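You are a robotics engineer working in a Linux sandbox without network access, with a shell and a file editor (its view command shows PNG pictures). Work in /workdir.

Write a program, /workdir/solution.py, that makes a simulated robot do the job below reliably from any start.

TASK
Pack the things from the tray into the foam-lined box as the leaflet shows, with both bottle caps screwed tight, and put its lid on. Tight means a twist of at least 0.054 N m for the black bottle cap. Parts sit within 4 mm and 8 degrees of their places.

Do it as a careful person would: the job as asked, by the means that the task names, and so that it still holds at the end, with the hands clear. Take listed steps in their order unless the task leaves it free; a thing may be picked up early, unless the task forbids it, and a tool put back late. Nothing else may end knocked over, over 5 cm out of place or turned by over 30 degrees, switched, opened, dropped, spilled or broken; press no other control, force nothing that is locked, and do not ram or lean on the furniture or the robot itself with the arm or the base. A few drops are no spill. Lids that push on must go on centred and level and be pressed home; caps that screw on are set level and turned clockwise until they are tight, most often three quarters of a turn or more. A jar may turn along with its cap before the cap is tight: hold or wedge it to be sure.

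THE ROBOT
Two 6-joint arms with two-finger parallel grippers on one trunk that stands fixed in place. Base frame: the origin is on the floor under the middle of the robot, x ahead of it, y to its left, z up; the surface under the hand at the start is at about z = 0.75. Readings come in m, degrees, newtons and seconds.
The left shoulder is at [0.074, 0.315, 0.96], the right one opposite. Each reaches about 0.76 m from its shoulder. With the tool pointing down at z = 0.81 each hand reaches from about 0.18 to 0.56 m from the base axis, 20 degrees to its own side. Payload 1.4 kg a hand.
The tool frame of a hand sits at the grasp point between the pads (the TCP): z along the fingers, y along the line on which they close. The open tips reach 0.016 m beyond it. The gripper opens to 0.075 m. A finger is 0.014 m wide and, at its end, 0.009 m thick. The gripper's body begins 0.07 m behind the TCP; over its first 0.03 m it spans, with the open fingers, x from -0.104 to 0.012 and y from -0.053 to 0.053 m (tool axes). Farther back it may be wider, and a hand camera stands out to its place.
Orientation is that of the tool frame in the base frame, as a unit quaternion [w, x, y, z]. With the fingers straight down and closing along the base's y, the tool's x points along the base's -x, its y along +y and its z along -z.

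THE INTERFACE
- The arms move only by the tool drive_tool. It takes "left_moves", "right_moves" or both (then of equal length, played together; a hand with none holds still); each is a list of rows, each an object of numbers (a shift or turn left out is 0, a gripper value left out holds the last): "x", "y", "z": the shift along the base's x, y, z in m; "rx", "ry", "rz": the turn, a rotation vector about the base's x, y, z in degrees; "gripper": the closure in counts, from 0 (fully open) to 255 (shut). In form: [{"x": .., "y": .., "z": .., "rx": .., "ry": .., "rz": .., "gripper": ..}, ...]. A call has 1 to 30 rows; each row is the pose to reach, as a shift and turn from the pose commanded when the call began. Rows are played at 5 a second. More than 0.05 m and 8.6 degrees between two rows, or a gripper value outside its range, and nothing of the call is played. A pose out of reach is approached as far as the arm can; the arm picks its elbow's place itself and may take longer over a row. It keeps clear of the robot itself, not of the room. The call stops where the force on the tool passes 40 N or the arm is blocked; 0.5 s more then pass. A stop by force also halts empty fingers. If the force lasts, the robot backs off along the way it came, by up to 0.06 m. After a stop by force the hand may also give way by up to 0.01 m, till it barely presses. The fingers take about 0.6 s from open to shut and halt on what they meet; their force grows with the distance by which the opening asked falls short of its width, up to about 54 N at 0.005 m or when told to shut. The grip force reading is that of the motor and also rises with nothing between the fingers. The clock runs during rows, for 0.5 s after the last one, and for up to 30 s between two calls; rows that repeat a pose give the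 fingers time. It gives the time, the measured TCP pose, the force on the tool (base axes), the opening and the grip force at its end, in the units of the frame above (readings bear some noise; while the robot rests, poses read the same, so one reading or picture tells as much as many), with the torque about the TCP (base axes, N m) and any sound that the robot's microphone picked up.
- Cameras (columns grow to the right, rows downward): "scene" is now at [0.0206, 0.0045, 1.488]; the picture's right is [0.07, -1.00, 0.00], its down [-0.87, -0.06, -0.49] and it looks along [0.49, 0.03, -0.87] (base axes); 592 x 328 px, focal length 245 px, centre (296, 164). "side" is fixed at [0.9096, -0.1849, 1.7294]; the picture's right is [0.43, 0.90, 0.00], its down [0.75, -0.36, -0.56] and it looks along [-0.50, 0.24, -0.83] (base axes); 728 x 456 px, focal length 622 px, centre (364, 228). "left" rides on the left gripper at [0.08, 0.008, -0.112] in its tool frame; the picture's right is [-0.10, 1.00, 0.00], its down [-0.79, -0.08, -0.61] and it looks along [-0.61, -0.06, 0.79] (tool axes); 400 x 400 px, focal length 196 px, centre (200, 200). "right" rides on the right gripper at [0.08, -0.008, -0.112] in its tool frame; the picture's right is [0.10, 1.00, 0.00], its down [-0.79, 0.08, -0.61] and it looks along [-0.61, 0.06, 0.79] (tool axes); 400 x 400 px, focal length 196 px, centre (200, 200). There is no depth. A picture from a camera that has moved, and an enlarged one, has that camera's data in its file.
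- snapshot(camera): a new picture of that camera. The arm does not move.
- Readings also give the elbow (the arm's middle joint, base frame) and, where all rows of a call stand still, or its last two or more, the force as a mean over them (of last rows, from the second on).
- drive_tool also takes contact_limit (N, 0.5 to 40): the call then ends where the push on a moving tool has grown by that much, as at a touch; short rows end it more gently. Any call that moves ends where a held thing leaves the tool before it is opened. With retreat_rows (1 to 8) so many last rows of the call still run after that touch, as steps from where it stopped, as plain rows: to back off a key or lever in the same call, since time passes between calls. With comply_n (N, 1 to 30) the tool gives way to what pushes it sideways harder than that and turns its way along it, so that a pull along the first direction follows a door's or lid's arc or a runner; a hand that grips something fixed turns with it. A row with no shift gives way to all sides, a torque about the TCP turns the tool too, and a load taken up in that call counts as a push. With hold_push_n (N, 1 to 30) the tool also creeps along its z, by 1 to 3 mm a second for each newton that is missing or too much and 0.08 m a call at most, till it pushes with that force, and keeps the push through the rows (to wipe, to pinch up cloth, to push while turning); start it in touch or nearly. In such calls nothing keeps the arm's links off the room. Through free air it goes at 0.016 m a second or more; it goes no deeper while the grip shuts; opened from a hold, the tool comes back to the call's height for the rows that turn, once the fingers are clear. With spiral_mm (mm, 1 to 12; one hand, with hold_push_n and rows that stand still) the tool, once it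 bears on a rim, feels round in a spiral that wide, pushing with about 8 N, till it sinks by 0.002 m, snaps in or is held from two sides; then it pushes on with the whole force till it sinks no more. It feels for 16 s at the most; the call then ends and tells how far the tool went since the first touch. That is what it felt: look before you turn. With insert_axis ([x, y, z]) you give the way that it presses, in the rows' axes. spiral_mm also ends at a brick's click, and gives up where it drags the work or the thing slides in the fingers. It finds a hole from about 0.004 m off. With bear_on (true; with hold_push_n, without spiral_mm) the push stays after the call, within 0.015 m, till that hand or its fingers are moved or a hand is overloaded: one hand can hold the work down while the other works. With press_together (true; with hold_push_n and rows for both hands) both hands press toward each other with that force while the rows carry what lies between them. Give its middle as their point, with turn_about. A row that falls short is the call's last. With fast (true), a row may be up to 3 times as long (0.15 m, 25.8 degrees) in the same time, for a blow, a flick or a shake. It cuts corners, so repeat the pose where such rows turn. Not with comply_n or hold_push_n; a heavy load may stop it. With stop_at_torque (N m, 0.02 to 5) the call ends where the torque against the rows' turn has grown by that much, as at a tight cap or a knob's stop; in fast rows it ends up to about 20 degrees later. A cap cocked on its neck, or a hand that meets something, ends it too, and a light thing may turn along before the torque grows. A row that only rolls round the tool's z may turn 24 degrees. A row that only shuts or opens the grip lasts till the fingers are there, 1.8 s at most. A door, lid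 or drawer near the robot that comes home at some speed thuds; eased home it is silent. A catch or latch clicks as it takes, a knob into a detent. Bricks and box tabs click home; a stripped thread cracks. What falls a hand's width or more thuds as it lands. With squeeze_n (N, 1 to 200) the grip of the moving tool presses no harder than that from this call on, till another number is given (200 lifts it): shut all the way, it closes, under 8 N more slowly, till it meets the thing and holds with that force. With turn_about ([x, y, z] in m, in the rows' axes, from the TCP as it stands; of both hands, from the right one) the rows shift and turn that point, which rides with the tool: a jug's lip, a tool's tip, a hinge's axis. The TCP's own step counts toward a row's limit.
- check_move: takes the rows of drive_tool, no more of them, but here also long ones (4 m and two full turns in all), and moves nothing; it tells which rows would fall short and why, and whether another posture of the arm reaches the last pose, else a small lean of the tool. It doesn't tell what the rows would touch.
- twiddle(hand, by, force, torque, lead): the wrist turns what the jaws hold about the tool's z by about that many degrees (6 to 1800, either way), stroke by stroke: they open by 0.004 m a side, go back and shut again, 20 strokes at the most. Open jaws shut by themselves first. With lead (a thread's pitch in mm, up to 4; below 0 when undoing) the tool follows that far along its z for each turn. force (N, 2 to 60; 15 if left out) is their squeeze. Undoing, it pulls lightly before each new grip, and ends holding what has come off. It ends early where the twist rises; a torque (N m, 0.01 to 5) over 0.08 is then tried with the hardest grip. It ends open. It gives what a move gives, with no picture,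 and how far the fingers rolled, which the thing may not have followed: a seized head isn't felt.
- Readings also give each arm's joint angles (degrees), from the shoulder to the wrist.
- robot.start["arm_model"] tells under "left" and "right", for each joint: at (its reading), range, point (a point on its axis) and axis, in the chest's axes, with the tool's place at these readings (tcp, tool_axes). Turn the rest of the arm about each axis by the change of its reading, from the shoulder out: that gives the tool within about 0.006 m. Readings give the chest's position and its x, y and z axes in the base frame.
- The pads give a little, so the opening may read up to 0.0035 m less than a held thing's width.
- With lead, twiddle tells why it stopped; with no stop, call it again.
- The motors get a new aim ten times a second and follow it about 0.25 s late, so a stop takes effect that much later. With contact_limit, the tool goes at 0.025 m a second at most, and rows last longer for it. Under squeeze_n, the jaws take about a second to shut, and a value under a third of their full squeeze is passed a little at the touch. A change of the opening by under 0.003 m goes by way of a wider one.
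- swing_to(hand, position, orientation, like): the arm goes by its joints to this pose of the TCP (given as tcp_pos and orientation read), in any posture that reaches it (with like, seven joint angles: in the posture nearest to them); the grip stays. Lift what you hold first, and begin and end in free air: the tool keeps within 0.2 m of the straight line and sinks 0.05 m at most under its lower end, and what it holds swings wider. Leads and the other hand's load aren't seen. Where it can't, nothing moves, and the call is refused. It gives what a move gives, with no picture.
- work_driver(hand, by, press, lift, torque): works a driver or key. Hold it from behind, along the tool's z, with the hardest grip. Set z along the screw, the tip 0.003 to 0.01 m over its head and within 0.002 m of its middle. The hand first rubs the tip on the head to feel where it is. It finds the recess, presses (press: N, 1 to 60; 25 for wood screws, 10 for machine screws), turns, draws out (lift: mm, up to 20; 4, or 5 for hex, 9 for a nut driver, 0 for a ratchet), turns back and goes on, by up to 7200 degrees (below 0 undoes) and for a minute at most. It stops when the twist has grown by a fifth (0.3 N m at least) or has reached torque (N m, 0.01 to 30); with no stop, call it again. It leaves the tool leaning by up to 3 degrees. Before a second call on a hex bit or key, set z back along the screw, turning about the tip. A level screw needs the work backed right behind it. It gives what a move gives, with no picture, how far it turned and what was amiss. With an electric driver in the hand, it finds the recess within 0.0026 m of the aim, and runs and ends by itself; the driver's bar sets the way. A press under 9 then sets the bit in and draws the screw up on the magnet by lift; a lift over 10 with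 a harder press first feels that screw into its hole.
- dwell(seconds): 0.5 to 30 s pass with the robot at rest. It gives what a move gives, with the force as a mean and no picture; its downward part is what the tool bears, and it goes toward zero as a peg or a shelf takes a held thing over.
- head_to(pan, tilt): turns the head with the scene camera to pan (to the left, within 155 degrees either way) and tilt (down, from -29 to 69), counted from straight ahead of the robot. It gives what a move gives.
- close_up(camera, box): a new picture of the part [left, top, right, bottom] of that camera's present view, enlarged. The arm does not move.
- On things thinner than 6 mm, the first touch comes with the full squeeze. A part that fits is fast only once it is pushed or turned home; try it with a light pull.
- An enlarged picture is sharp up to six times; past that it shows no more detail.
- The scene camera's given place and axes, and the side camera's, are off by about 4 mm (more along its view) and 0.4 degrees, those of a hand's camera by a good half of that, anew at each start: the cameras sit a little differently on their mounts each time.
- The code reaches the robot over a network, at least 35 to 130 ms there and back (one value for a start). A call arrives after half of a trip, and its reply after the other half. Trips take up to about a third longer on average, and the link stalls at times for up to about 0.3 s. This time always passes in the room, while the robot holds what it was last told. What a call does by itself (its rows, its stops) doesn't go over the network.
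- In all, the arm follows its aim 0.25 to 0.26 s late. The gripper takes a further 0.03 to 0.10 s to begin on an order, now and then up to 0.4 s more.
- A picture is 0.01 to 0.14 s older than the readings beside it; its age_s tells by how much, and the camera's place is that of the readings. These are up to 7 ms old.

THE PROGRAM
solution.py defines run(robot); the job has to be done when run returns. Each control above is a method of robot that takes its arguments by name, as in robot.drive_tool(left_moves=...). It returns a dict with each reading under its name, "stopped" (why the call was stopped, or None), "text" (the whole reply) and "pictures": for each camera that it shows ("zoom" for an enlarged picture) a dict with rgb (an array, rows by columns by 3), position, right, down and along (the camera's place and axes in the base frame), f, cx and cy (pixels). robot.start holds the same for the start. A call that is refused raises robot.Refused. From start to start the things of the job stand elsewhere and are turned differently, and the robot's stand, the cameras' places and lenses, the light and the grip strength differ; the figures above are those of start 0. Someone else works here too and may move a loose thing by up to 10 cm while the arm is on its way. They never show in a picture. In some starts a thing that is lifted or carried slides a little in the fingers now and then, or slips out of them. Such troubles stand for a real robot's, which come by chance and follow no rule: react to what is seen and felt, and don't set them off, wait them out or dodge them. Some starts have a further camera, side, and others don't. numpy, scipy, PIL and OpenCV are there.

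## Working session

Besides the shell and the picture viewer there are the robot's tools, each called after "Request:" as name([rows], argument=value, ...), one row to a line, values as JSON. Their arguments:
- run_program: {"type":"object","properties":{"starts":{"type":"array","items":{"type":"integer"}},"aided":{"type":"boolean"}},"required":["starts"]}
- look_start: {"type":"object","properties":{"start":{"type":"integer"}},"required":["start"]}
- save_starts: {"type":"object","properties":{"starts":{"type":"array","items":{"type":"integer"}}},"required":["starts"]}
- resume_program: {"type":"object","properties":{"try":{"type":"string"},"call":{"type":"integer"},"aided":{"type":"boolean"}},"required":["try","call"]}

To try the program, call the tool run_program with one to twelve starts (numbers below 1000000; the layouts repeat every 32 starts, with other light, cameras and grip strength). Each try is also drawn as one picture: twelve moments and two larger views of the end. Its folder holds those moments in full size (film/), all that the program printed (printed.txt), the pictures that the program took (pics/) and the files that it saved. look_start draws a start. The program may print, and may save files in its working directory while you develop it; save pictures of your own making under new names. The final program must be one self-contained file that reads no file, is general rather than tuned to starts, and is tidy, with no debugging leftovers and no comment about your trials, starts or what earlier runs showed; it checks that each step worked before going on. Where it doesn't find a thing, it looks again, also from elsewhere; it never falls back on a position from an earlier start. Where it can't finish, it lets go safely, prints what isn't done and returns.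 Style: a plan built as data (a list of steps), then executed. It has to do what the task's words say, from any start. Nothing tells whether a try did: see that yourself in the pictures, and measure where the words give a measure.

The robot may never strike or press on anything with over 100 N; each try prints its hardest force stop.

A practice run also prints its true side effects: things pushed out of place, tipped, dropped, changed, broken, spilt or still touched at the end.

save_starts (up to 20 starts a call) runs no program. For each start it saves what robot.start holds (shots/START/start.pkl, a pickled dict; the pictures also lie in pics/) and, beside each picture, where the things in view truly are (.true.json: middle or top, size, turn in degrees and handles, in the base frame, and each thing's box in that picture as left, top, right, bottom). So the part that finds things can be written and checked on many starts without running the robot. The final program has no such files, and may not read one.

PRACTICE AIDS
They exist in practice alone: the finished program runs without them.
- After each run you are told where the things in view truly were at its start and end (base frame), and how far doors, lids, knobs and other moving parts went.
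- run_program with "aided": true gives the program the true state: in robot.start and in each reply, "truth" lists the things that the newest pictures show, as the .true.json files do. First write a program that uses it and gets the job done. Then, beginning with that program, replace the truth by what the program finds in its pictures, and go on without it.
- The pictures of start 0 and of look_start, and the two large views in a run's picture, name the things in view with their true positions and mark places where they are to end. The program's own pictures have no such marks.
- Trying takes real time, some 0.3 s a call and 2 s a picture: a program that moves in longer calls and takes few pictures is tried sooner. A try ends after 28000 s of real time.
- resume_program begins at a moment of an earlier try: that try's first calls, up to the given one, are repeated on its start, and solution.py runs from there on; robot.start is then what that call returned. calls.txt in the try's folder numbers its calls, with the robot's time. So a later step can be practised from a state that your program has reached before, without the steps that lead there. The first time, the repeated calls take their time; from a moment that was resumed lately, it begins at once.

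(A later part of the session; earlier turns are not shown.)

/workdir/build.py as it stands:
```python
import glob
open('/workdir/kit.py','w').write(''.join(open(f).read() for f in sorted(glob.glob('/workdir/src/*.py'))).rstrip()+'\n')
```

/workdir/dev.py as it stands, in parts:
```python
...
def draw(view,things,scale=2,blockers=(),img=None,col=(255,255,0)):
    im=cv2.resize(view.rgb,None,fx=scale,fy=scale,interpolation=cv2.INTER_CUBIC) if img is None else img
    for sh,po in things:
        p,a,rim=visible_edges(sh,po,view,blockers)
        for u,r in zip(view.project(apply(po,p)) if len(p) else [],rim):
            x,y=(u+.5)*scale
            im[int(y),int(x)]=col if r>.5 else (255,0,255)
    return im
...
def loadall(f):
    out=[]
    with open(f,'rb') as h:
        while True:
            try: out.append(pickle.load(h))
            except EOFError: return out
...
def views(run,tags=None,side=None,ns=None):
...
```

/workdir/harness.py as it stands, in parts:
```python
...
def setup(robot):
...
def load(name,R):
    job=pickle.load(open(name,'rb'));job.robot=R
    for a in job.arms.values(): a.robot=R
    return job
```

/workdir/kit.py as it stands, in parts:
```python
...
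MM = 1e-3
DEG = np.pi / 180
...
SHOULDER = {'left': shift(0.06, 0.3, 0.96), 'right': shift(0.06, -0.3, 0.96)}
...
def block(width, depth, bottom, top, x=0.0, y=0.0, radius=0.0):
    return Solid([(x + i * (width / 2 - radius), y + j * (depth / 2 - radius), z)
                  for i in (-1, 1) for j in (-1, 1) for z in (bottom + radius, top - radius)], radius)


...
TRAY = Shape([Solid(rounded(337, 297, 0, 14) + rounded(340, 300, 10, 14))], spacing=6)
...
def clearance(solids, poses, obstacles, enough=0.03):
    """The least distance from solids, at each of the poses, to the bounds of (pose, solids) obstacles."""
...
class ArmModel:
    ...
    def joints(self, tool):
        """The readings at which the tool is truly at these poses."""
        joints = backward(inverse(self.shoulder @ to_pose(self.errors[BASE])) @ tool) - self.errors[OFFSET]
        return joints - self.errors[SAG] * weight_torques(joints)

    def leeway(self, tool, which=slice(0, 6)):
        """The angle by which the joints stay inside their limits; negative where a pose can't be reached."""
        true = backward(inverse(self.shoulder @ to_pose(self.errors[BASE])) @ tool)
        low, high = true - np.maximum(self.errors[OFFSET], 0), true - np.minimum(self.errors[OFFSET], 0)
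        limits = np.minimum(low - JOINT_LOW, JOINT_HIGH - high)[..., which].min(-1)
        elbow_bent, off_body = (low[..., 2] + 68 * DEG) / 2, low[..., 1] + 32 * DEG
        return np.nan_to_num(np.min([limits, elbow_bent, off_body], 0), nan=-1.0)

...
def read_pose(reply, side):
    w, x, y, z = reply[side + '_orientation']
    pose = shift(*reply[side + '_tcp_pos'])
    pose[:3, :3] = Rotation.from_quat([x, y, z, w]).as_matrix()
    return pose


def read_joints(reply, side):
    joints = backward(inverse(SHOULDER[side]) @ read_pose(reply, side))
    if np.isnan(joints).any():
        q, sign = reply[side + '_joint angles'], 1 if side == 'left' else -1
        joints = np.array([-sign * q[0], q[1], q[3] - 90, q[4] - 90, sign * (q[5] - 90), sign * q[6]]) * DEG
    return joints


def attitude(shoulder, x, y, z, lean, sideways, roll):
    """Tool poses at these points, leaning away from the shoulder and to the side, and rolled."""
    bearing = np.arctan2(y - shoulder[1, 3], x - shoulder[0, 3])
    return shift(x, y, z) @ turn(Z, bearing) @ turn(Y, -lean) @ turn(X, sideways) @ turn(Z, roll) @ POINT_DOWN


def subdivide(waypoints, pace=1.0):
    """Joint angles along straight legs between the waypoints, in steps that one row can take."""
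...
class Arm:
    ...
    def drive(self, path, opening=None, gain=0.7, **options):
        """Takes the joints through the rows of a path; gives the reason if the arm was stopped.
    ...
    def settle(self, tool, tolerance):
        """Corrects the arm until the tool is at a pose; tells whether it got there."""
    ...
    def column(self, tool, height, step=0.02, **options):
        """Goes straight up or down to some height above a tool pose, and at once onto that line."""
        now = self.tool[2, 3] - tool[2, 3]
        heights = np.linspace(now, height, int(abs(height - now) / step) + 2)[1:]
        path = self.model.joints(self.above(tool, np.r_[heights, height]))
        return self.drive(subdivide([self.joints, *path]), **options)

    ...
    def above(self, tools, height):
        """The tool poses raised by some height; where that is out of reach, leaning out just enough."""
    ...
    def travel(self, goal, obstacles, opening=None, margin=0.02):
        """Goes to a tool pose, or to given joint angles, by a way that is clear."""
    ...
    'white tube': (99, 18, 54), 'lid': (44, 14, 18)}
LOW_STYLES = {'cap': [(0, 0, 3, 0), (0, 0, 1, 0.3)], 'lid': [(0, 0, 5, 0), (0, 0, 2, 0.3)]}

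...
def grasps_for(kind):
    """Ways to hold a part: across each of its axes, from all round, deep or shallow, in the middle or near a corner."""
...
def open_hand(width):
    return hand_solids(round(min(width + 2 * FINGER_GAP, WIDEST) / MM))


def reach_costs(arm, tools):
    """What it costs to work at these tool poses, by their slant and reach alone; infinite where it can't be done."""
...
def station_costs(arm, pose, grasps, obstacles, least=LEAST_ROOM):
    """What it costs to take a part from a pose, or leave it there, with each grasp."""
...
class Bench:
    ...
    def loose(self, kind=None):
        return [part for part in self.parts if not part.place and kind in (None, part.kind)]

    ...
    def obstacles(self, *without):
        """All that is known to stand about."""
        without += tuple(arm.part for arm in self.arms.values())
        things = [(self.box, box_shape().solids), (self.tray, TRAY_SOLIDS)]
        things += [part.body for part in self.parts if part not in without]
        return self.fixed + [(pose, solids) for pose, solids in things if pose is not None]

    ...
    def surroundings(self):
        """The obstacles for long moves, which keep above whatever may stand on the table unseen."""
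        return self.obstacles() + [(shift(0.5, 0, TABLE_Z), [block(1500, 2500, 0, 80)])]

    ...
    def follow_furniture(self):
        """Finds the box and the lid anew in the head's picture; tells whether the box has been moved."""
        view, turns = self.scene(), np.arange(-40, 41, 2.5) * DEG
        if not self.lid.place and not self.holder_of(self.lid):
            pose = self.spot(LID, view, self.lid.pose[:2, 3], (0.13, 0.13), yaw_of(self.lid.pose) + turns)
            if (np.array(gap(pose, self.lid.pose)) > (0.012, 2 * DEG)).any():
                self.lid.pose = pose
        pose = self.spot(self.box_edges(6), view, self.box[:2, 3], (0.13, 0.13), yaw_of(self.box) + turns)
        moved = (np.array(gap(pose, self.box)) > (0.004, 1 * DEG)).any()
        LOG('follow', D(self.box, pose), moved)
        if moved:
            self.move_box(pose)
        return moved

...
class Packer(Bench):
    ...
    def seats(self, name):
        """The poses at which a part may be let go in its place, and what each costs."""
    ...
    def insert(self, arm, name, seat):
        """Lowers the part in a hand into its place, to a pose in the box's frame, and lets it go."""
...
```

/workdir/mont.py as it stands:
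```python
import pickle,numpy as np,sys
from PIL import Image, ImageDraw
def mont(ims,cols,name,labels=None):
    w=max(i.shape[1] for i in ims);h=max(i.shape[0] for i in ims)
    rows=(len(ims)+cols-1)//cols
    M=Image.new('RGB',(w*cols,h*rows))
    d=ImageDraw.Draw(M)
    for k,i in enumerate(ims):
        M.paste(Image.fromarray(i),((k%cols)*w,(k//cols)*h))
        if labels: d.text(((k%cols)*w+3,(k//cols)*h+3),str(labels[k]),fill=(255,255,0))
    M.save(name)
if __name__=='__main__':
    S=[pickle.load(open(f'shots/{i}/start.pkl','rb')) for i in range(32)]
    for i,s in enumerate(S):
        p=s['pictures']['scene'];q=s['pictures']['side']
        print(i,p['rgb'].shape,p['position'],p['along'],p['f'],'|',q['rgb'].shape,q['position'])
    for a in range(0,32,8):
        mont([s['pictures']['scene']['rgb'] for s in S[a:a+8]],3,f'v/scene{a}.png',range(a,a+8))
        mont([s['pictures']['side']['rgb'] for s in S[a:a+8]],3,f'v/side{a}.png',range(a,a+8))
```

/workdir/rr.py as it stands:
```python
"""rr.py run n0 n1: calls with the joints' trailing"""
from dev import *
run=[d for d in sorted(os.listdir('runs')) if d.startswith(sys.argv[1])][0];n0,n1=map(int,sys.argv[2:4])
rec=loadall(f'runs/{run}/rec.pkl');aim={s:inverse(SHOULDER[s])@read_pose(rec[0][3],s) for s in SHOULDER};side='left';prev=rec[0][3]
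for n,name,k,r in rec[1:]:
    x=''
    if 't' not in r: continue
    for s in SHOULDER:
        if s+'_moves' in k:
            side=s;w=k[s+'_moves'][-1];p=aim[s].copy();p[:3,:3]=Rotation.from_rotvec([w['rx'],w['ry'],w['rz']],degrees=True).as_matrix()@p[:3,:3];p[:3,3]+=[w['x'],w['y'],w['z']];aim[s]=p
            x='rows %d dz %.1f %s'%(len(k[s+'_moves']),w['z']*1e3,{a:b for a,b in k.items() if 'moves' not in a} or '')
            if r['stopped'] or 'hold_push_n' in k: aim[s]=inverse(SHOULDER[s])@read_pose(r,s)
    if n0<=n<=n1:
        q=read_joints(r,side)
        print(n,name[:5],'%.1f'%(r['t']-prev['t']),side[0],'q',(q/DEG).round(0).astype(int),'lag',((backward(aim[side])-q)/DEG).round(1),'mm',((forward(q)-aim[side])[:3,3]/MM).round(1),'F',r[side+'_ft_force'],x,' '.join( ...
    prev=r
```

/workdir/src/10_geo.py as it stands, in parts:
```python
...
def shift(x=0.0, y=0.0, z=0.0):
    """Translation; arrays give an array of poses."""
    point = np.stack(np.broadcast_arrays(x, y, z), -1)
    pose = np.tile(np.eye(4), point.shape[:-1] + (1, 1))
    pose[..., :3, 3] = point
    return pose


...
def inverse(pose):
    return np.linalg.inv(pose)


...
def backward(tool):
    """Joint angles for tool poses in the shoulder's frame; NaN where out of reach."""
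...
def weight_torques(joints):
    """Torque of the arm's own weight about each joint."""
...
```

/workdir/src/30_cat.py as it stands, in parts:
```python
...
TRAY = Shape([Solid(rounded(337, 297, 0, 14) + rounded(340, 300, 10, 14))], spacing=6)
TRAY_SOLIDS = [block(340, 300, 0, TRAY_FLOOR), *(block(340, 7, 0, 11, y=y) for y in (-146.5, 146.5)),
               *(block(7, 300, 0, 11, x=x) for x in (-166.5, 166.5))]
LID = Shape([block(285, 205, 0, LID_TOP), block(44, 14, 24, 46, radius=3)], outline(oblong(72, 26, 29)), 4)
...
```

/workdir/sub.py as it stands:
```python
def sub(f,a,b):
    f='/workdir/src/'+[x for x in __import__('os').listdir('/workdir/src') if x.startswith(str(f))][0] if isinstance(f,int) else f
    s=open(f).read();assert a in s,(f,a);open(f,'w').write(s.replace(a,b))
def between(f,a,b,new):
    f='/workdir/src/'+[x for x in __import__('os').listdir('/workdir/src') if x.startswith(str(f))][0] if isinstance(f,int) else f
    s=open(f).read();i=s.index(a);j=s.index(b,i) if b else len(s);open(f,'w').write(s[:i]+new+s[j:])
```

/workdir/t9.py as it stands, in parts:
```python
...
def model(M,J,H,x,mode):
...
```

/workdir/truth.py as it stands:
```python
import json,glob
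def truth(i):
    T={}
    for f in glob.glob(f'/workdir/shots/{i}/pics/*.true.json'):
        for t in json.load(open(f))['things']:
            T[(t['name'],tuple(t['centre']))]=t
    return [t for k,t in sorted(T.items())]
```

```bash
cd /workdir; cut -c1-170 runs/017_start64/log.txt | grep -v '^  [ F]' ; cut -c1-170 runs/017_start67/log.txt | grep -v '^  [ F]'| tail -36
```

```text
[3 6s 1c] spot 0.94 664 [0.381 0.03  0.752] -90.1399047142805
[3 6s 2c] spot 0.89 253 [0.443 0.362 0.748] 0.4168556260613624
[3 6s 2c] spot 0.96 458 [ 0.37  -0.284  0.753] -88.80800573114263
[23 39s 7c] cal right [0.4 0.2 0.7 0.3 0.3 0.5 0.2 0.3 0.3 0.4]
[25 43s 7c] spot 0.96 458 [ 0.37  -0.284  0.753] -88.81121064521304
[25 43s 7c] spot 0.94 664 [0.381 0.03  0.752] -90.13949635885442
[25 43s 7c] follow [-0.0 -0.0 0.0 | 0.0 0.0 0.0] False
[45 75s 13c] cal left [0.7 0.6 0.3 0.3 0.5 0.8 0.5 0.6 0.6 0.9]
[47 79s 13c] spot 0.96 458 [ 0.37  -0.284  0.753] -88.81065910708912
[47 79s 14c] spot 0.94 664 [0.381 0.03  0.752] -90.13945196128364
[47 79s 14c] follow [0.0 -0.0 0.0 | 0.0 0.0 0.0] False
[73 128s 15c] tray 0.75 925 [4.7 -1.1 -1.3 | 0.1 -0.1 -0.3]
[73 128s 18c] seek battery True 1.05 [0.575 0.43  0.754] 1.0
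[73 128s 19c] seek battery True 0.99 [0.575 0.29  0.754] 1.0
[73 128s 20c] seek teal bottle True 0.96 [0.343 0.407 0.754] 1.0
[73 128s 21c] seek red reel True 0.96 [0.402 0.46  0.753] 1.0
[73 128s 21c] seek cotton buds True 1.02 [0.491 0.442 0.754] 1.0
[73 128s 22c] seek soap True 1.09 [0.525 0.229 0.753] 1.0
[73 128s 22c] seek charger True 1.0 [0.447 0.324 0.754] 1.0
[73 128s 23c] seek green tube True 1.06 [0.534 0.305 0.754] 1.0
[73 128s 24c] seek plasters True 1.07 [0.332 0.309 0.754] 1.0
[73 128s 24c] seek thread True 1.0 [0.394 0.372 0.754] 1.0
[73 128s 25c] seek brown bottle True 0.86 [0.296 0.231 0.754] 1.0
[73 128s 27c] seek adaptor True 0.78 [0.5   0.546 0.75 ] 1.0
[73 128s 29c] seek heater True 0.84 [0.655 0.352 0.75 ] 1.0
[73 128s 30c] seek white reel True 1.03 [0.508 0.355 0.754] 1.0
[73 128s 32c] seek white tube True 0.9 [0.355 0.247 0.754] 1.0
[73 128s 32c] seek cap True 0.88 [0.294 0.35  0.754] 1.0
[73 128s 33c] seek cap True 0.9 [0.536 0.444 0.754] 1.0
[73 128s 48c] seek adaptor False 0.78 [0.5   0.546 0.75 ] 1.0
[80 170s 49c] confirm adaptor 0.51 567 [-1.0 0.2 1.1 | -0.2 0.8 -0.6]
[80 170s 49c] saved 0
[80 170s 50c] teal bottle teal bottle left final cost 2.3 slant 0 tilt 0 [ 0.  0. 46.] [1. 0. 0.]
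[82 175s 50c]  sight 0.74 187 [0.4 -0.6 -0.7 | -0.0 -0.0 -0.0]
[83 175s 50c]  around box 0.0 0
[85 177s 51c]  sight 0.7 183 [0.3 -0.7 0.3 | -0.1 -0.0 0.3]
[86 179s 51c]  down [0.2 0.0 -0.6 | -0.1 0.2 -0.2] [ 0.5 -0.2  0.1]
[87 179s 51c]  sight 0.71 181 [-0.3 -0.2 0.3 | -0.0 -0.1 -0.1]
[88 180s 51c]  grip 0.023 0.024 [0.1 0.5 0.9 | 0.1 -0.0 -0.1] [1.  0.2 1.8]
[91 183s 51c]  hold 0.68 0.7 144 [0.2 -0.9 0.7 | -0.6 -0.0 -0.3] [0.2 -0.7 1.5 | -0.9 0.1 -0.2]
[91 183s 51c]  opening 0.023
[93 187s 51c]  hold 0.8 0.83 144 [0.3 -0.3 0.5 | 0.3 -0.1 -0.1] [0.3 -0.8 1.2 | -0.6 -0.0 -0.0]
[93 187s 51c]  box 0.91 772 [0.7 -0.0 -0.2 | 0.1 0.1 0.2]
[95 188s 52c]  hold 0.78 0.79 144 [0.1 -0.5 0.6 | -0.2 0.1 -0.3] [0.2 -0.1 1.9 | -0.5 0.0 -0.2]
[95 188s 52c]  box 0.93 218 [-0.7 -0.2 0.3 | -0.1 0.1 -0.1]
[95 188s 52c]  at [-0.7 0.2 11.6 | -0.2 0.3 -0.3]
[101 195s 52c]  in [-0.1 -0.9 -18.6 | -0.2 0.2 -0.0] [-0.8 -0.4  0.1]
[105 199s 52c]  box 0.9 195 [0.4 0.6 -0.0 | 0.1 0.1 0.1]
[105 199s 52c]  seated 0.77 0.77 [-0.3 -0.5 -1.1 | 0.1 -0.3 0.5] [-0.4 -0.8 -0.3 | -0.6 -0.1 0.6]
[105 199s 53c] brown bottle brown bottle left final cost 3.0 slant 0 tilt 0 [ 0.  0. 51.] [0. 1. 0.]
[107 203s 53c]  sight 0.75 149 [1.7 0.0 0.2 | -0.0 -0.2 -2.3]
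[108 203s 53c]  around box 0.95 193
[110 206s 54c]  sight 0.73 146 [-0.5 -0.4 0.1 | -0.2 -0.2 -0.4]
[111 207s 54c]  down [0.0 0.3 -0.4 | -0.1 0.1 -0.1] [-0.4  0.3  0.9]
[112 207s 54c]  sight 0.63 137 [0.4 -0.2 0.2 | -0.0 -0.1 0.0]
[113 209s 54c]  grip 0.0228 0.024 [-0.5 -0.2 0.3 | 0.1 -0.2 0.0] [1.4 0.  2.9]
[116 212s 54c]  hold 0.69 0.76 107 [-0.0 0.3 0.3 | 0.5 0.5 0.0] [1.0 -0.4 -2.5 | -0.2 1.5 -0.0]
[116 212s 54c]  opening 0.0228
[119 218s 54c]  hold 0.68 0.71 113 [0.1 -0.1 0.3 | 0.1 0.3 -0.0] [1.1 -0.6 -2.6 | -0.4 1.5 0.1]
[119 218s 54c]  box 0.93 657 [0.7 0.1 0.1 | 0.1 0.1 -0.2]
[122 221s 54c]  hold 0.69 0.71 107 [0.3 0.7 -0.0 | 0.6 0.1 -0.2] [0.2 0.6 -1.4 | 0.7 1.2 -0.1]
[122 221s 54c]  box 0.93 138 [-0.1 0.1 -0.0 | -0.0 0.1 0.1]
[122 221s 54c]  at [0.4 0.8 10.8 | 0.6 -0.2 -0.2]
[125 225s 54c]  in [-0.2 0.9 -19.7 | 0.0 -0.2 0.2] [-0.1 -0.9  0.4]
[129 229s 55c]  box 0.9 106 [-0.3 -0.7 -0.3 | -0.0 0.0 0.1]
[129 229s 55c]  seated 0.8 0.79 [-0.2 0.5 -0.9 | 0.4 -0.5 0.0] [-0.2 0.6 -0.6 | 0.4 -0.6 -0.1]
[129 229s 55c] saved 1
[129 229s 96c] battery None left rest cost 4.2 slant 0 tilt 0 [ 0.  0. 56.] [ 0. -1.  0.]
[131 264s 96c]  sight 0.88 185 [-0.9 -2.2 -0.4 | 0.0 -0.0 -0.1]
[132 264s 96c]  around box 0.0 0
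[134 266s 96c]  sight 0.86 185 [0.6 -0.2 -0.4 | 0.2 0.1 0.0]
[135 267s 96c]  down [-0.9 -2.7 7.3 | 0.9 -0.2 0.1] [ 1.6  0.6 -0.1]
[135 267s 96c] Traceback (most recent call last):
kit.Trouble: the fingers did not get round the battery

[3 5s 3c] spot 0.81 456 [ 0.435 -0.469  0.752] -86.6759034015421
[23 37s 8c] cal right [1.5 2.1 1.4 0.9 0.8 1.1 1.2 1.1 0.8 3. ]
[25 41s 8c] spot 0.82 457 [ 0.435 -0.469  0.752] -86.67632158505486
[25 41s 9c] spot 0.84 610 [ 0.43  -0.152  0.75 ] -89.94139702337793
[25 41s 9c] follow [-1.2 -3.6 0.0 | 0.0 0.0 0.1] False
[45 73s 14c] cal left [1.  0.4 0.3 0.6 0.2 0.5 0.7 0.5 1.2 0.6]
[47 79s 15c] spot 0.81 457 [ 0.435 -0.469  0.752] -86.69729696372362
[47 79s 15c] spot 0.83 610 [ 0.43  -0.152  0.75 ] -89.95968308195658
[47 79s 15c] follow [-1.3 -3.6 0.0 | 0.0 0.0 0.1] False
[71 124s 16c] tray 0.76 1337 [3.4 -4.2 0.4 | 0.0 0.1 -1.4]
[71 124s 20c] seek battery True 1.03 [0.625 0.235 0.754] 1.0
[71 124s 22c] seek battery True 1.0 [0.697 0.136 0.75 ] 1.0
[71 124s 22c] seek teal bottle True 0.94 [0.628 0.154 0.754] 1.0
[71 124s 23c] seek red reel True 0.97 [0.566 0.216 0.754] 1.0
[71 124s 24c] seek cotton buds True 1.05 [0.448 0.177 0.754] 1.0
[71 124s 24c] seek soap True 1.06 [0.467 0.13  0.753] 1.0
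[71 124s 25c] seek charger True 0.97 [0.622 0.106 0.754] 1.0
[71 124s 26c] seek green tube True 1.06 [0.639 0.031 0.754] 1.0
[71 124s 27c] seek plasters True 0.98 [0.348 0.141 0.754] 1.0
[71 124s 28c] seek thread True 1.02 [0.411 0.213 0.754] 1.0
[71 124s 29c] seek brown bottle True 0.9 [0.414 0.141 0.753] 1.0
[71 124s 30c] seek adaptor True 1.04 [0.56  0.395 0.75 ] 1.0
[71 124s 33c] seek heater True 0.93 [0.574 0.14  0.754] 1.0
[71 124s 34c] seek white reel True 0.94 [0.531 0.053 0.754] 1.0
[71 124s 37c] seek white tube True 0.9 [0.471 0.082 0.754] 1.0
[71 124s 38c] seek cap True 0.92 [0.572 0.269 0.754] 1.0
[71 124s 39c] seek cap True 0.84 [0.351 0.041 0.754] 1.0
[71 124s 39c] saved 0
[71 124s 40c] teal bottle teal bottle left askew cost 8.5 slant 46 tilt 10 [  3.193 -10.788  51.02 ] [-0.951 -0.255  0.174]
[73 152s 41c]  sight 0.77 107 [0.3 0.6 -0.3 | -0.0 -0.0 2.3]
[74 152s 41c]  around box 0.93 235
[79 157s 41c]  sight 0.82 50 [0.2 -0.3 -0.8 | 0.0 0.0 -0.0]
[80 158s 41c]  down [-4.9 0.9 -2.8 | -0.3 -0.1 0.5] [-0.2  0.3  0.1]
[80 158s 41c] Traceback (most recent call last):
kit.Trouble: the fingers did not get round the teal bottle
```

```bash
cd /workdir; head -3 runs/017_start67/log.txt; python rr.py 017_start64 130 135; python rr.py 017_start67 72 80; cat > t30.py <<'EOF'
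from dev import *
import harness
job=harness.load('runs/017_start64/job1.pkl',None)
g=grasps_for('cap')
for p in job.loose('cap'):
    O=job.obstacles(p);t0=time.process_time()
    print(p.pose[:3,3],[(np.isfinite(c:=station_costs(a,p.pose,g,O)).sum(),c.min()) for a in job.arms.values()],time.process_time()-t0)
for e in job.seats('teal cap')[0][:2]:
    t0=time.process_time();print(e[:3,3],[(np.isfinite(c:=station_costs(a,e,g,O)).sum(),c.min()) for a in job.arms.values()],time.process_time()-t0)
EOF
python t30.py
```

```text
[3 5s 2c] spot 0.85 610 [ 0.433 -0.153  0.749] -90.03082328575415
[3 5s 2c] spot 0.75 256 [0.495 0.169 0.749] 1.3572077526821071
[3 5s 3c] spot 0.81 456 [ 0.435 -0.469  0.752] -86.6759034015421
130 drive 34.9 l q [  10   57  -52  -13    1 -100] lag [ 0.   1.1 -1.   0.6 -0.1 -0.1] mm [-0.   0.1  5.2] F [-2.3, -1.1, -0.9] rows 21 dz -4.6  
133 drive 2.0 l q [  10   65  -53  -15    1 -100] lag [-0.1  0.2 -0.3 -0.  -0.   0.1] mm [-1.1  0.4 -0.2] F [-2.7, 0.4, -0.1] rows 5 dz -57.8  
135 drive 1.8 l q [  10   66  -47  -21    1 -100] lag [-0.   0.1 -0.9  0.2  0.1  0.4] mm [-2.3 -0.5 -2.9] F [1.6, 0.6, -0.1] rows 5 dz -36.1  
72 drive 28.1 l q [ -5  62 -53 -29 -45 -82] lag [-0.2  0.9 -1.7  1.6 -0.2 -0.4] mm [1.6 2.7 1. ] F [2.1, 0.2, 0.4] rows 13 dz -37.6  
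75 drive 1.8 l q [ -6  67 -51 -34 -44 -79] lag [ 0.  -0.5  1.5 -0.3  0.3 -0. ] mm [ 3.2 -1.2  2.7] F [5.6, 0.2, -1.2] rows 4 dz -62.9  
76 drive 0.8 l q [ -5  67 -49 -35 -44 -79] lag [ 0.3 -1.2  1.  -0.3  0.1 -0.2] mm [-0.2 -3.  -6.1] F [2.4, 0.5, 0.3] rows 1 dz 6.6  
77 drive 0.8 l q [ -5  66 -49 -35 -44 -79] lag [ 0.1 -1.   0.6 -0.1 -0.  -0.2] mm [-0.3 -0.6 -6.3] F [2.1, -0.4, -0.1] rows 1 dz 3.2  
78 drive 0.8 l q [ -5  66 -49 -35 -44 -79] lag [-0.3 -0.7 -0.  -0.1  0.1  0.2] mm [-1.1  2.5 -6.7] F [0.0, 0.3, -0.7] rows 1 dz 3.1  
80 drive 1.6 l q [ -5  67 -44 -41 -44 -79] lag [-0.1  0.5 -0.   0.1  0.2  0.2] mm [1.9 0.7 5.4] F [-0.2, 0.3, 0.1] rows 5 dz -39.6  
[0.294 0.35  0.754] [(np.int64(0), np.float64(inf)), (np.int64(0), np.float64(inf))] 0.04749910600000007
[0.536 0.444 0.754] [(np.int64(0), np.float64(inf)), (np.int64(0), np.float64(inf))] 0.025426570000000037
[0.325 0.012 0.816] [(np.int64(115), np.float64(0.06088300960738431)), (np.int64(113), np.float64(0.06088319814268753))] 0.13485066800000012
[0.325 0.012 0.816] [(np.int64(115), np.float64(0.0608830096073844)), (np.int64(113), np.float64(0.06088319814268753))] 0.13064221100000006
```

```bash
cd /workdir; cat > t31.py <<'EOF'
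from dev import *
import matplotlib
EOF
python t31.py 2>&1 | tail -1; cat > t31.py <<'EOF'
from dev import *
def data(run):
    rec=loadall(f'runs/{run}/rec.pkl');aim={s:inverse(SHOULDER[s])@read_pose(rec[0][3],s) for s in SHOULDER};out=[];prev=rec[0][3];bad={s:0 for s in SHOULDER}
    for n,name,k,r in rec[1:]:
        if 't' not in r: continue
        for s in SHOULDER:
            if s+'_moves' in k:
                P=[]
                for w in k[s+'_moves']:
                    p=aim[s].copy();p[:3,:3]=Rotation.from_rotvec([w['rx'],w['ry'],w['rz']],degrees=True).as_matrix()@p[:3,:3];p[:3,3]+=[w['x'],w['y'],w['z']];P.append(p)
                Q=backward(np.array([aim[s]]+P));aim[s]=P[-1]
                if r['stopped'] or 'out of reach' in r['text']: bad[s]=1
                if bad[s]: continue
                q=read_joints(r,s);q0=read_joints(prev,s);d=np.diff(Q,axis=0);last=d[-3:].sum(0)
                out.append((n,s=='left',q,(Q[-1]-q)/DEG,last/DEG,(q-q0)/DEG,r[s+'_opening'],len(P)))
        prev=r
    return out
if __name__=='__main__':
  for run in ['015_start17','015_start2','015_start4','015_start5','017_start64','017_start67']:
    o=[x for x in data(run) if x[1] and (x[6]<.008 or 1)];q,lag,last,mv=(np.array([x[i] for x in o]) for i in (2,3,4,5));tq=weight_torques(q)
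    print(run,len(o))
    for j in range(6):
        m=(abs(last[:,j])>1)&(np.sign(last[:,j])==np.sign(mv[:,j]));s=np.sign(last[m,j]);t=tq[m,j]
        A=np.c_[s,np.ones_like(s),t,s*abs(t)] if j in(1,2,3) else np.c_[s,np.ones_like(s)]
        c=np.linalg.lstsq(A,lag[m,j],rcond=None)[0];print('  ',j,m.sum(),c.round(3),'res %.2f'%np.std(lag[m,j]-A@c),'tq',np.percentile(t,[5,95]).round(1))
EOF
python t31.py; cat > t30.py <<'EOF'
from dev import *
import harness
job=harness.load('runs/017_start64/job1.pkl',None)
g=grasps_for('cap');a=job.arms['left']
for p in job.loose('cap'):
    O=job.obstacles(p);t=p.pose@g.tools;c=reach_costs(a,t);print(np.isfinite(c).sum(),p.pose[:3,3]*1e3,p.pose[2])
    for o in O:
        r=clearance(open_hand(.02),t[np.isfinite(c)],[o],.009)
        if r.max()<.009: print(o[0][:3,3],r.max())
EOF
python t30.py
```

```text
ModuleNotFoundError: No module named 'matplotlib'
015_start17 283
   0 38 [0.11  0.011] res 0.19 tq [0. 0.]
   1 71 [ 0.107  0.171 -0.028  0.038] res 0.33 tq [ 3.1 10.9]
   2 100 [-0.517 -1.227  0.184  0.182] res 0.52 tq [4. 5.]
   3 95 [ 0.101  0.277 -0.334  0.405] res 0.41 tq [-0.1  0.6]
   4 12 [ 0.31  -0.066] res 0.21 tq [-0.2  0.1]
   5 39 [0.189 0.024] res 0.22 tq [-0.  0.]
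015_start2 110
   0 27 [0.089 0.013] res 0.12 tq [0. 0.]
   1 31 [-0.92  -0.39   0.017  0.141] res 0.40 tq [ 6.6 12.1]
   2 45 [-1.172  2.263 -0.491  0.293] res 0.72 tq [4.1 5.3]
   3 44 [ 0.259 -0.13  -0.116 -0.167] res 0.44 tq [-0.1  0.7]
   4 12 [0.228 0.006] res 0.16 tq [-0.1  0.2]
   5 28 [0.269 0.041] res 0.16 tq [-0.  0.]
015_start4 182
   0 30 [0.1   0.001] res 0.10 tq [0. 0.]
   1 65 [ 1.459  1.125 -0.124 -0.105] res 0.61 tq [ 6.3 11.7]
   2 77 [ 0.548 -0.449  0.073 -0.063] res 0.58 tq [3.7 5.1]
   3 78 [ 0.587 -0.398  0.395 -0.895] res 1.05 tq [-0.2  0.5]
   4 20 [ 0.279 -0.147] res 0.25 tq [-0.1  0.2]
   5 34 [0.3   0.045] res 0.19 tq [-0.  0.]
015_start5 81
   0 27 [0.126 0.031] res 0.13 tq [0. 0.]
   1 27 [ 2.532  2.209 -0.213 -0.198] res 0.40 tq [ 5.7 11.7]
   2 41 [-0.479 -3.508  0.705  0.131] res 0.88 tq [4.3 5.3]
   3 43 [ 0.212  0.198 -0.573  0.022] res 0.47 tq [-0.   0.8]
   4 12 [ 0.293 -0.059] res 0.13 tq [-0.1  0.2]
   5 28 [0.316 0.078] res 0.19 tq [-0.  0.]
017_start64 66
   0 26 [0.117 0.063] res 0.11 tq [0. 0.]
   1 42 [ 0.249  0.017 -0.003  0.018] res 0.24 tq [ 3.3 11.1]
   2 46 [ 0.746 -0.538  0.092 -0.097] res 0.40 tq [3.7 5.3]
   3 41 [ 0.32   0.072 -0.373 -0.091] res 0.32 tq [0.  0.9]
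   4 10 [ 0.395 -0.103] res 0.22 tq [-0.2  0.1]
   5 31 [0.26  0.006] res 0.13 tq [-0.  0.]
017_start67 30
   0 22 [ 0.047 -0.04 ] res 0.14 tq [0. 0.]
   1 19 [ 0.436  0.056 -0.003  0.011] res 0.47 tq [ 4.9 11.8]
   2 24 [-8.663  8.844 -1.926  1.931] res 0.96 tq [4.7 5.3]
   3 21 [-0.044  0.177  0.838  1.556] res 0.56 tq [0.1 0.8]
   4 10 [0.248 0.004] res 0.08 tq [-0.1  0.2]
   5 22 [0.256 0.095] res 0.19 tq [-0.  0.]
226 [293.54  350.34  753.849] [-0.     0.     1.     0.754]
[0.448 0.361 0.75 ] 0.0005654408437280184
173 [535.858 444.061 753.992] [0.    0.    1.    0.754]
[0.448 0.361 0.75 ] 0.005191549025461038
```

```bash
cd /workdir; cat > t32.py <<'EOF'
from dev import *
import harness
run='017_start64'
job=harness.load(f'runs/{run}/job0.pkl',None);vs=views(run,tags=['survey'])
ims=[]
for v in [vs[i] for i in (0,1,2,4,5,6)]:
    im=draw(v,[(TRAY,job.tray)]+[(p.shape,p.pose) for p in job.loose('cap')],scale=2);ims.append(cv2.resize(im,(660,660),interpolation=cv2.INTER_AREA) if 0 else im)
mont(ims[:4],2,'v/a.png')
EOF
python t32.py
```

```text
(no output)
```

View /workdir/v/a.png

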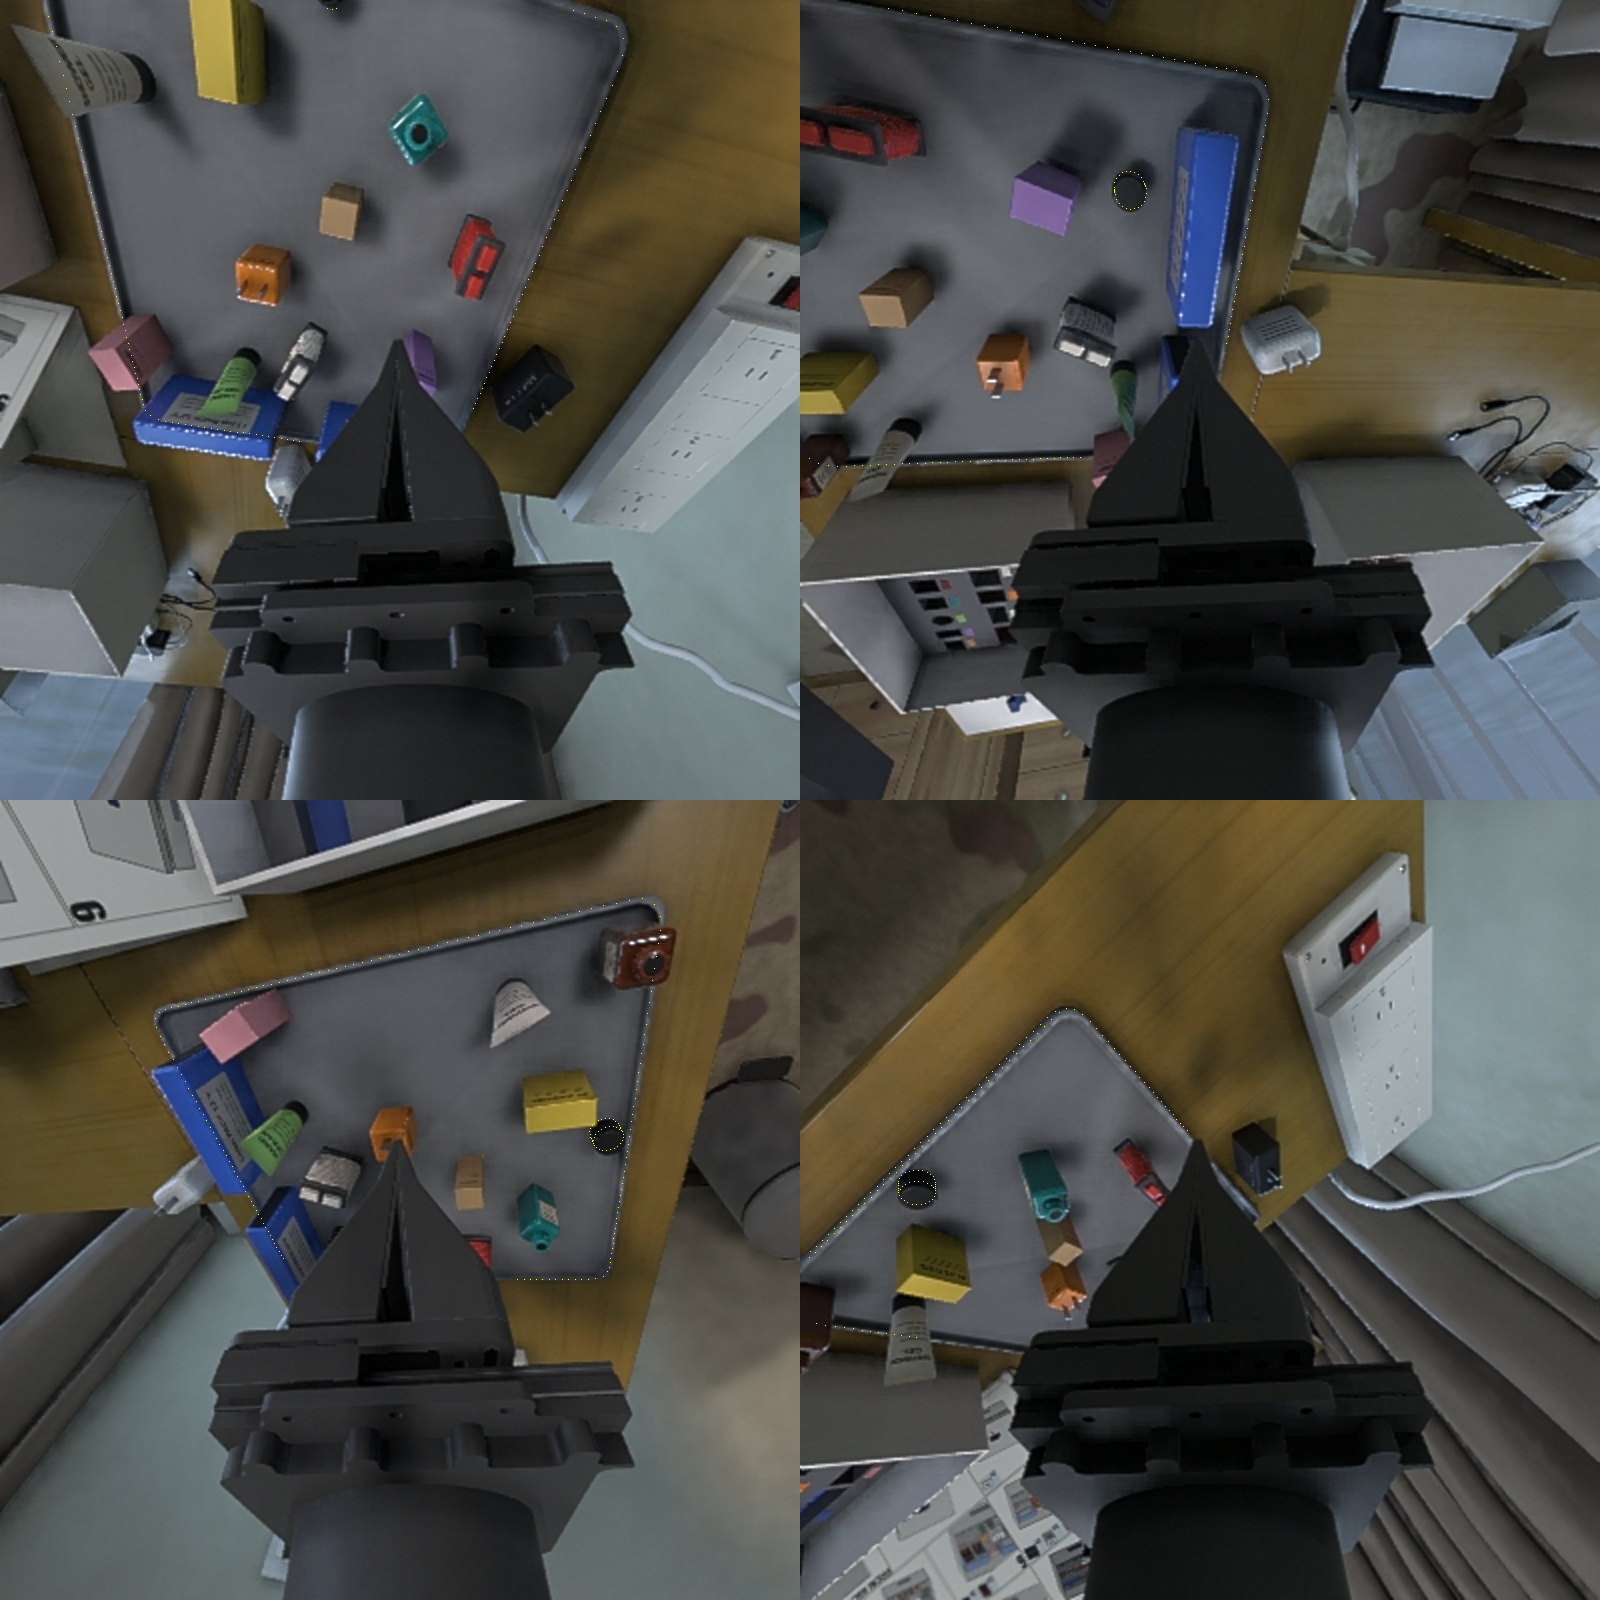

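```bash
cd /workdir; cat > e1.py <<'EOF'
from sub import *
sub(30,'''*(block(340, 7, 0, 11, y=y) for y in (-146.5, 146.5)),
               *(block(7, 300, 0, 11, x=x) for x in (-166.5, 166.5))]''','''*(block(340, 4, 0, 11, y=y) for y in (-148, 148)),
               *(block(4, 300, 0, 11, x=x) for x in (-168, 168))]''')
sub(60,"[(0, 0, 3, 0), (0, 0, 1, 0.3)]","[(0, 0, 2.5, 0), (0, 0, 0, 0.6)]")
sub(70,"> (0.004, 1 * DEG)).any()","> (0.008, 2 * DEG)).any()")
EOF
python e1.py; python build.py; python t30.py; cat > solution.py <<'EOF'
import sys
sys.path.insert(0,'/workdir')
from harness import *
def run(robot):
    R,LOG=setup(robot)
    try:
        job=load('/workdir/runs/017_start67/job0.pkl',R);arm=job.arms['left']
        def col(tool,h,mode):
            now=arm.tool[2,3]-tool[2,3]
            if mode==0: return arm.column(tool,h,0.01,gain=0)
            n={1:5,2:8,3:14,4:8}[mode];s=np.linspace(0,1,n+1)[1:]
            s=1-(1-s)**2 if mode<4 else s
            hs=now+(h-now)*s
            arm.drive(subdivide([arm.joints,*arm.model.joints(arm.above(tool,np.r_[hs,h]))]),gain=0)
        for x,y,lean,side,roll in ((.59,.2,10,0,0),(.62,.16,15,-35,-70),(.5,.3,0,0,60),(.36,.3,0,0,-40)):
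            tool=attitude(arm.model.shoulder,x,y,.87,lean*DEG,side*DEG,roll*DEG)
            while arm.model.leeway(shift(z=.03)@tool)<5*DEG: tool=shift(-.005)@tool
            arm.travel(arm.above(tool,.07),job.surroundings());LOG('pose',arm.joints/DEG)
            for mode in (0,1,2,3,4):
                o=[]
                for rep in range(3):
                    arm.column(tool,.07);arm.column(tool,.03);arm.settle(arm.above(tool,.03),.002);n0=R.n
                    col(tool,0,mode);o.append(((arm.tool-tool)[:3,3]/MM).round(1));e=(arm.joints-arm.model.joints(tool))/DEG
                LOG(mode,*o,e.round(1))
    except Exception:
        LOG(traceback.format_exc());print(traceback.format_exc()[-300:])
EOF
```

```text
226 [293.54  350.34  753.849] [-0.     0.     1.     0.754]
[0.448 0.361 0.75 ] 0.003760472593096316
172 [535.858 444.061 753.992] [0.    0.    1.    0.754]
[0.448 0.361 0.75 ] 0.0061915490253450205
```

Request:
resume_program(try="017_start67", call=71)

```text
start 67: the program ran to its end; ended at 498 s after 252 calls; force stops 0; side effects: none; picture: runs/018_start67/film.png
truly, at the start (base frame, m): foam-lined travel box middle [0.433, -0.152, 0.795], turned -90.0 degrees; brown bath oil bottle middle [0.413, 0.141, 0.785], turned 171.0 degrees; teal mouthwash bottle middle [0.626, 0.155, 0.785], turned -15.0 degrees; blue travel battery middle [0.623, 0.235, 0.787], turned -90.0 degrees; blue travel battery middle [0.695, 0.138, 0.783], turned -79.0 degrees; pink soap carton middle [0.466, 0.131, 0.782], turned -30.0 degrees; black travel adaptor middle [0.558, 0.394, 0.781], turned 164.0 degrees; white mat heater middle [0.572, 0.141, 0.79], turned -82.0 degrees; orange cube charger middle [0.62, 0.107, 0.782],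 turned 68.0 degrees; white cable reel middle [0.53, 0.054, 0.784], turned 149.0 degrees; red cable reel middle [0.564, 0.217, 0.784], turned 48.0 degrees; white shower gel tube middle [0.47, 0.083, 0.792], turned -64.0 degrees; green hand cream tube middle [0.638, 0.032, 0.792], turned 149.0 degrees; yellow plaster carton middle [0.348, 0.141, 0.779], turned 60.0 degrees; purple cotton bud carton middle [0.447, 0.178, 0.79], turned 87.0 degrees; beige thread carton middle [0.41, 0.213, 0.777], turned -162.0 degrees
truly, at the end (base frame, m): foam-lined travel box middle [0.433, -0.152, 0.795], turned -90.0 degrees; brown bath oil bottle middle [0.413, 0.141, 0.785], turned 171.0 degrees; teal mouthwash bottle middle [0.626, 0.155, 0.785], turned -15.0 degrees; blue travel battery middle [0.623, 0.235, 0.787], turned -90.0 degrees; blue travel battery middle [0.695, 0.138, 0.783], turned -79.0 degrees; pink soap carton middle [0.466, 0.131, 0.782], turned -30.0 degrees; black travel adaptor middle [0.558, 0.394, 0.781], turned 164.0 degrees; white mat heater middle [0.572, 0.141, 0.79], turned -82.0 degrees; orange cube charger middle [0.62, 0.107, 0.782], turned 68.0 degrees; white cable reel middle [0.53, 0.054, 0.784], turned 149.0 degrees; red cable reel middle [0.564, 0.217, 0.784], turned 48.0 degrees; white shower gel tube middle [0.47, 0.083, 0.792], turned -64.0 degrees; green hand cream tube middle [0.638, 0.032, 0.792], turned 149.0 degrees; yellow plaster carton middle [0.348, 0.141, 0.779], turned 60.0 degrees; purple cotton bud carton middle [0.447, 0.178, 0.79], turned 87.0 degrees; beige thread carton middle [0.41, 0.213, 0.777], turned -162.0 degrees
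```

```bash
cd /workdir; cat runs/018*/log.txt
```

```text
[1 125s 1c] pose [-11.547  56.496 -61.487 -10.429   0.132   1.958]
[14 141s 1c] 0 [-1.8  0.8 -3.3] [-0.1 -0.3  0.5] [1.5 0.4 1.8] [ 0.1  0.5 -1.3  0.7  0.  -0.1]
[28 159s 1c] 1 [-2.1  0.  -1.4] [ 0.2  0.5 -1.4] [-0.4  0.8 -0.9] [ 0.  -0.2  0.6 -0.3  0.2  0.1]
[41 178s 1c] 2 [ 0.8 -0.7 -2.3] [ 0.1 -0.1 -0.3] [ 0.  -0.3 -1. ] [-0.1 -0.1  0.5 -0.4  0.2 -0.1]
[54 200s 1c] 3 [-1.6 -0.1  0.5] [-2.2 -0.5 -2. ] [-0.3  0.  -1.3] [-0.   0.3 -0.3  0.2  0.1 -0. ]
[64 217s 2c] 4 [-2.   0.  -2.4] [ 0.1 -0.9 -3. ] [ 0.8 -0.2 -0.9] [-0.   0.4 -0.6  0.2  0.2  0.2]
[65 220s 2c] pose [ -7.941  55.21  -54.794 -16.814 -37.093 -75.499]
[77 235s 2c] 0 [-0.6 -0.6 -1.3] [-0.8  0.2  0.2] [ 1.   0.3 -1.7] [ 0.1  0.4 -0.4 -0.1 -0.2  0.2]
[97 257s 2c] 1 [-2.5  0.6 -3.6] [ 0.1 -0.3  3.1] [-0.1 -0.6  0.3] [-0.1  0.1 -0.4  0.3  0.1  0. ]
[112 278s 2c] 2 [ 0.3 -0.8 -1.5] [ 0.4 -1.   4.5] [-0.6  0.9 -3.1] [ 0.1 -0.1  0.9 -0.8  0.   0.5]
[123 298s 2c] 3 [-0.4 -1.7  0. ] [ 1.6 -1.   3.1] [-3.1 -2.2  1.4] [-0.2 -1.2  2.  -1.  -0.2  0.3]
[135 316s 2c] 4 [-1.4  1.  -2.1] [ 0.9 -1.2  4.1] [-1.2  0.7 -0.8] [ 0.   0.5 -0.9  1.1 -0.  -0.5]
[136 321s 2c] pose [  5.072  45.142 -38.507  -7.148  -0.291  56.107]
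[149 337s 2c] 0 [-1.8  0.1 -1.4] [ 0.9 -0.1  3.2] [ 0.8 -0.1  0.5] [ 0.  -0.3  0.3 -0.5 -0.1  0.1]
[163 354s 2c] 1 [0.4 0.3 0.8] [ 2.  -0.3  1. ] [-1.4  0.2 -0.6] [ 0.1  0.3 -0.3  0.6 -0.1  0. ]
[174 372s 3c] 2 [-1.8  0.  -0.5] [ 1.4 -0.8  3.1] [-0.6  0.1  1.9] [ 0.  -0.4  0.2  0.  -0.   0.1]
[186 394s 3c] 3 [0.5 0.2 2.9] [-1.  -0.1 -1.1] [-1.6 -0.3 -1.3] [ 0.  -0.   0.4 -0.1 -0.1  0.1]
[200 414s 3c] 4 [-0.7  0.4 -0.4] [ 0.5 -0.8  0.7] [1.1 0.4 1.8] [ 0.   0.3 -0.9  0.6  0.  -0.3]
[201 417s 3c] pose [ -4.368  13.561   8.65  -23.162  -0.244 -34.623]
[215 433s 3c] 0 [-1.4 -0.6  1.6] [ 0.1 -1.3  0.4] [-1.   0.   2.1] [ 0.  -0.2 -0.2  0.6 -0.1  0.1]
[225 448s 3c] 1 [ 0.2 -0.2 -0.6] [ 0.6 -0.  -0.6] [-0.  -1.4  1. ] [-0.3  0.1 -0.3  0.4  0.   0.2]
[234 463s 3c] 2 [-1.5  0.1 -1.6] [0.7 0.1 0.5] [-1.1 -0.   1.2] [ 0.  -0.3  0.1  0.2 -0.   0.2]
[243 483s 3c] 3 [ 0.7 -0.4  0.3] [0.9 0.4 0.3] [-0.1  0.2 -0.8] [ 0.1  0.2 -0.1  0.  -0.1 -0.1]
[252 498s 3c] 4 [ 0.7 -0.4 -0.9] [-1.1 -0.1 -0.3] [-1.5 -0.2  0.8] [-0.1 -0.2  0.1  0.2 -0.   0.1]
```

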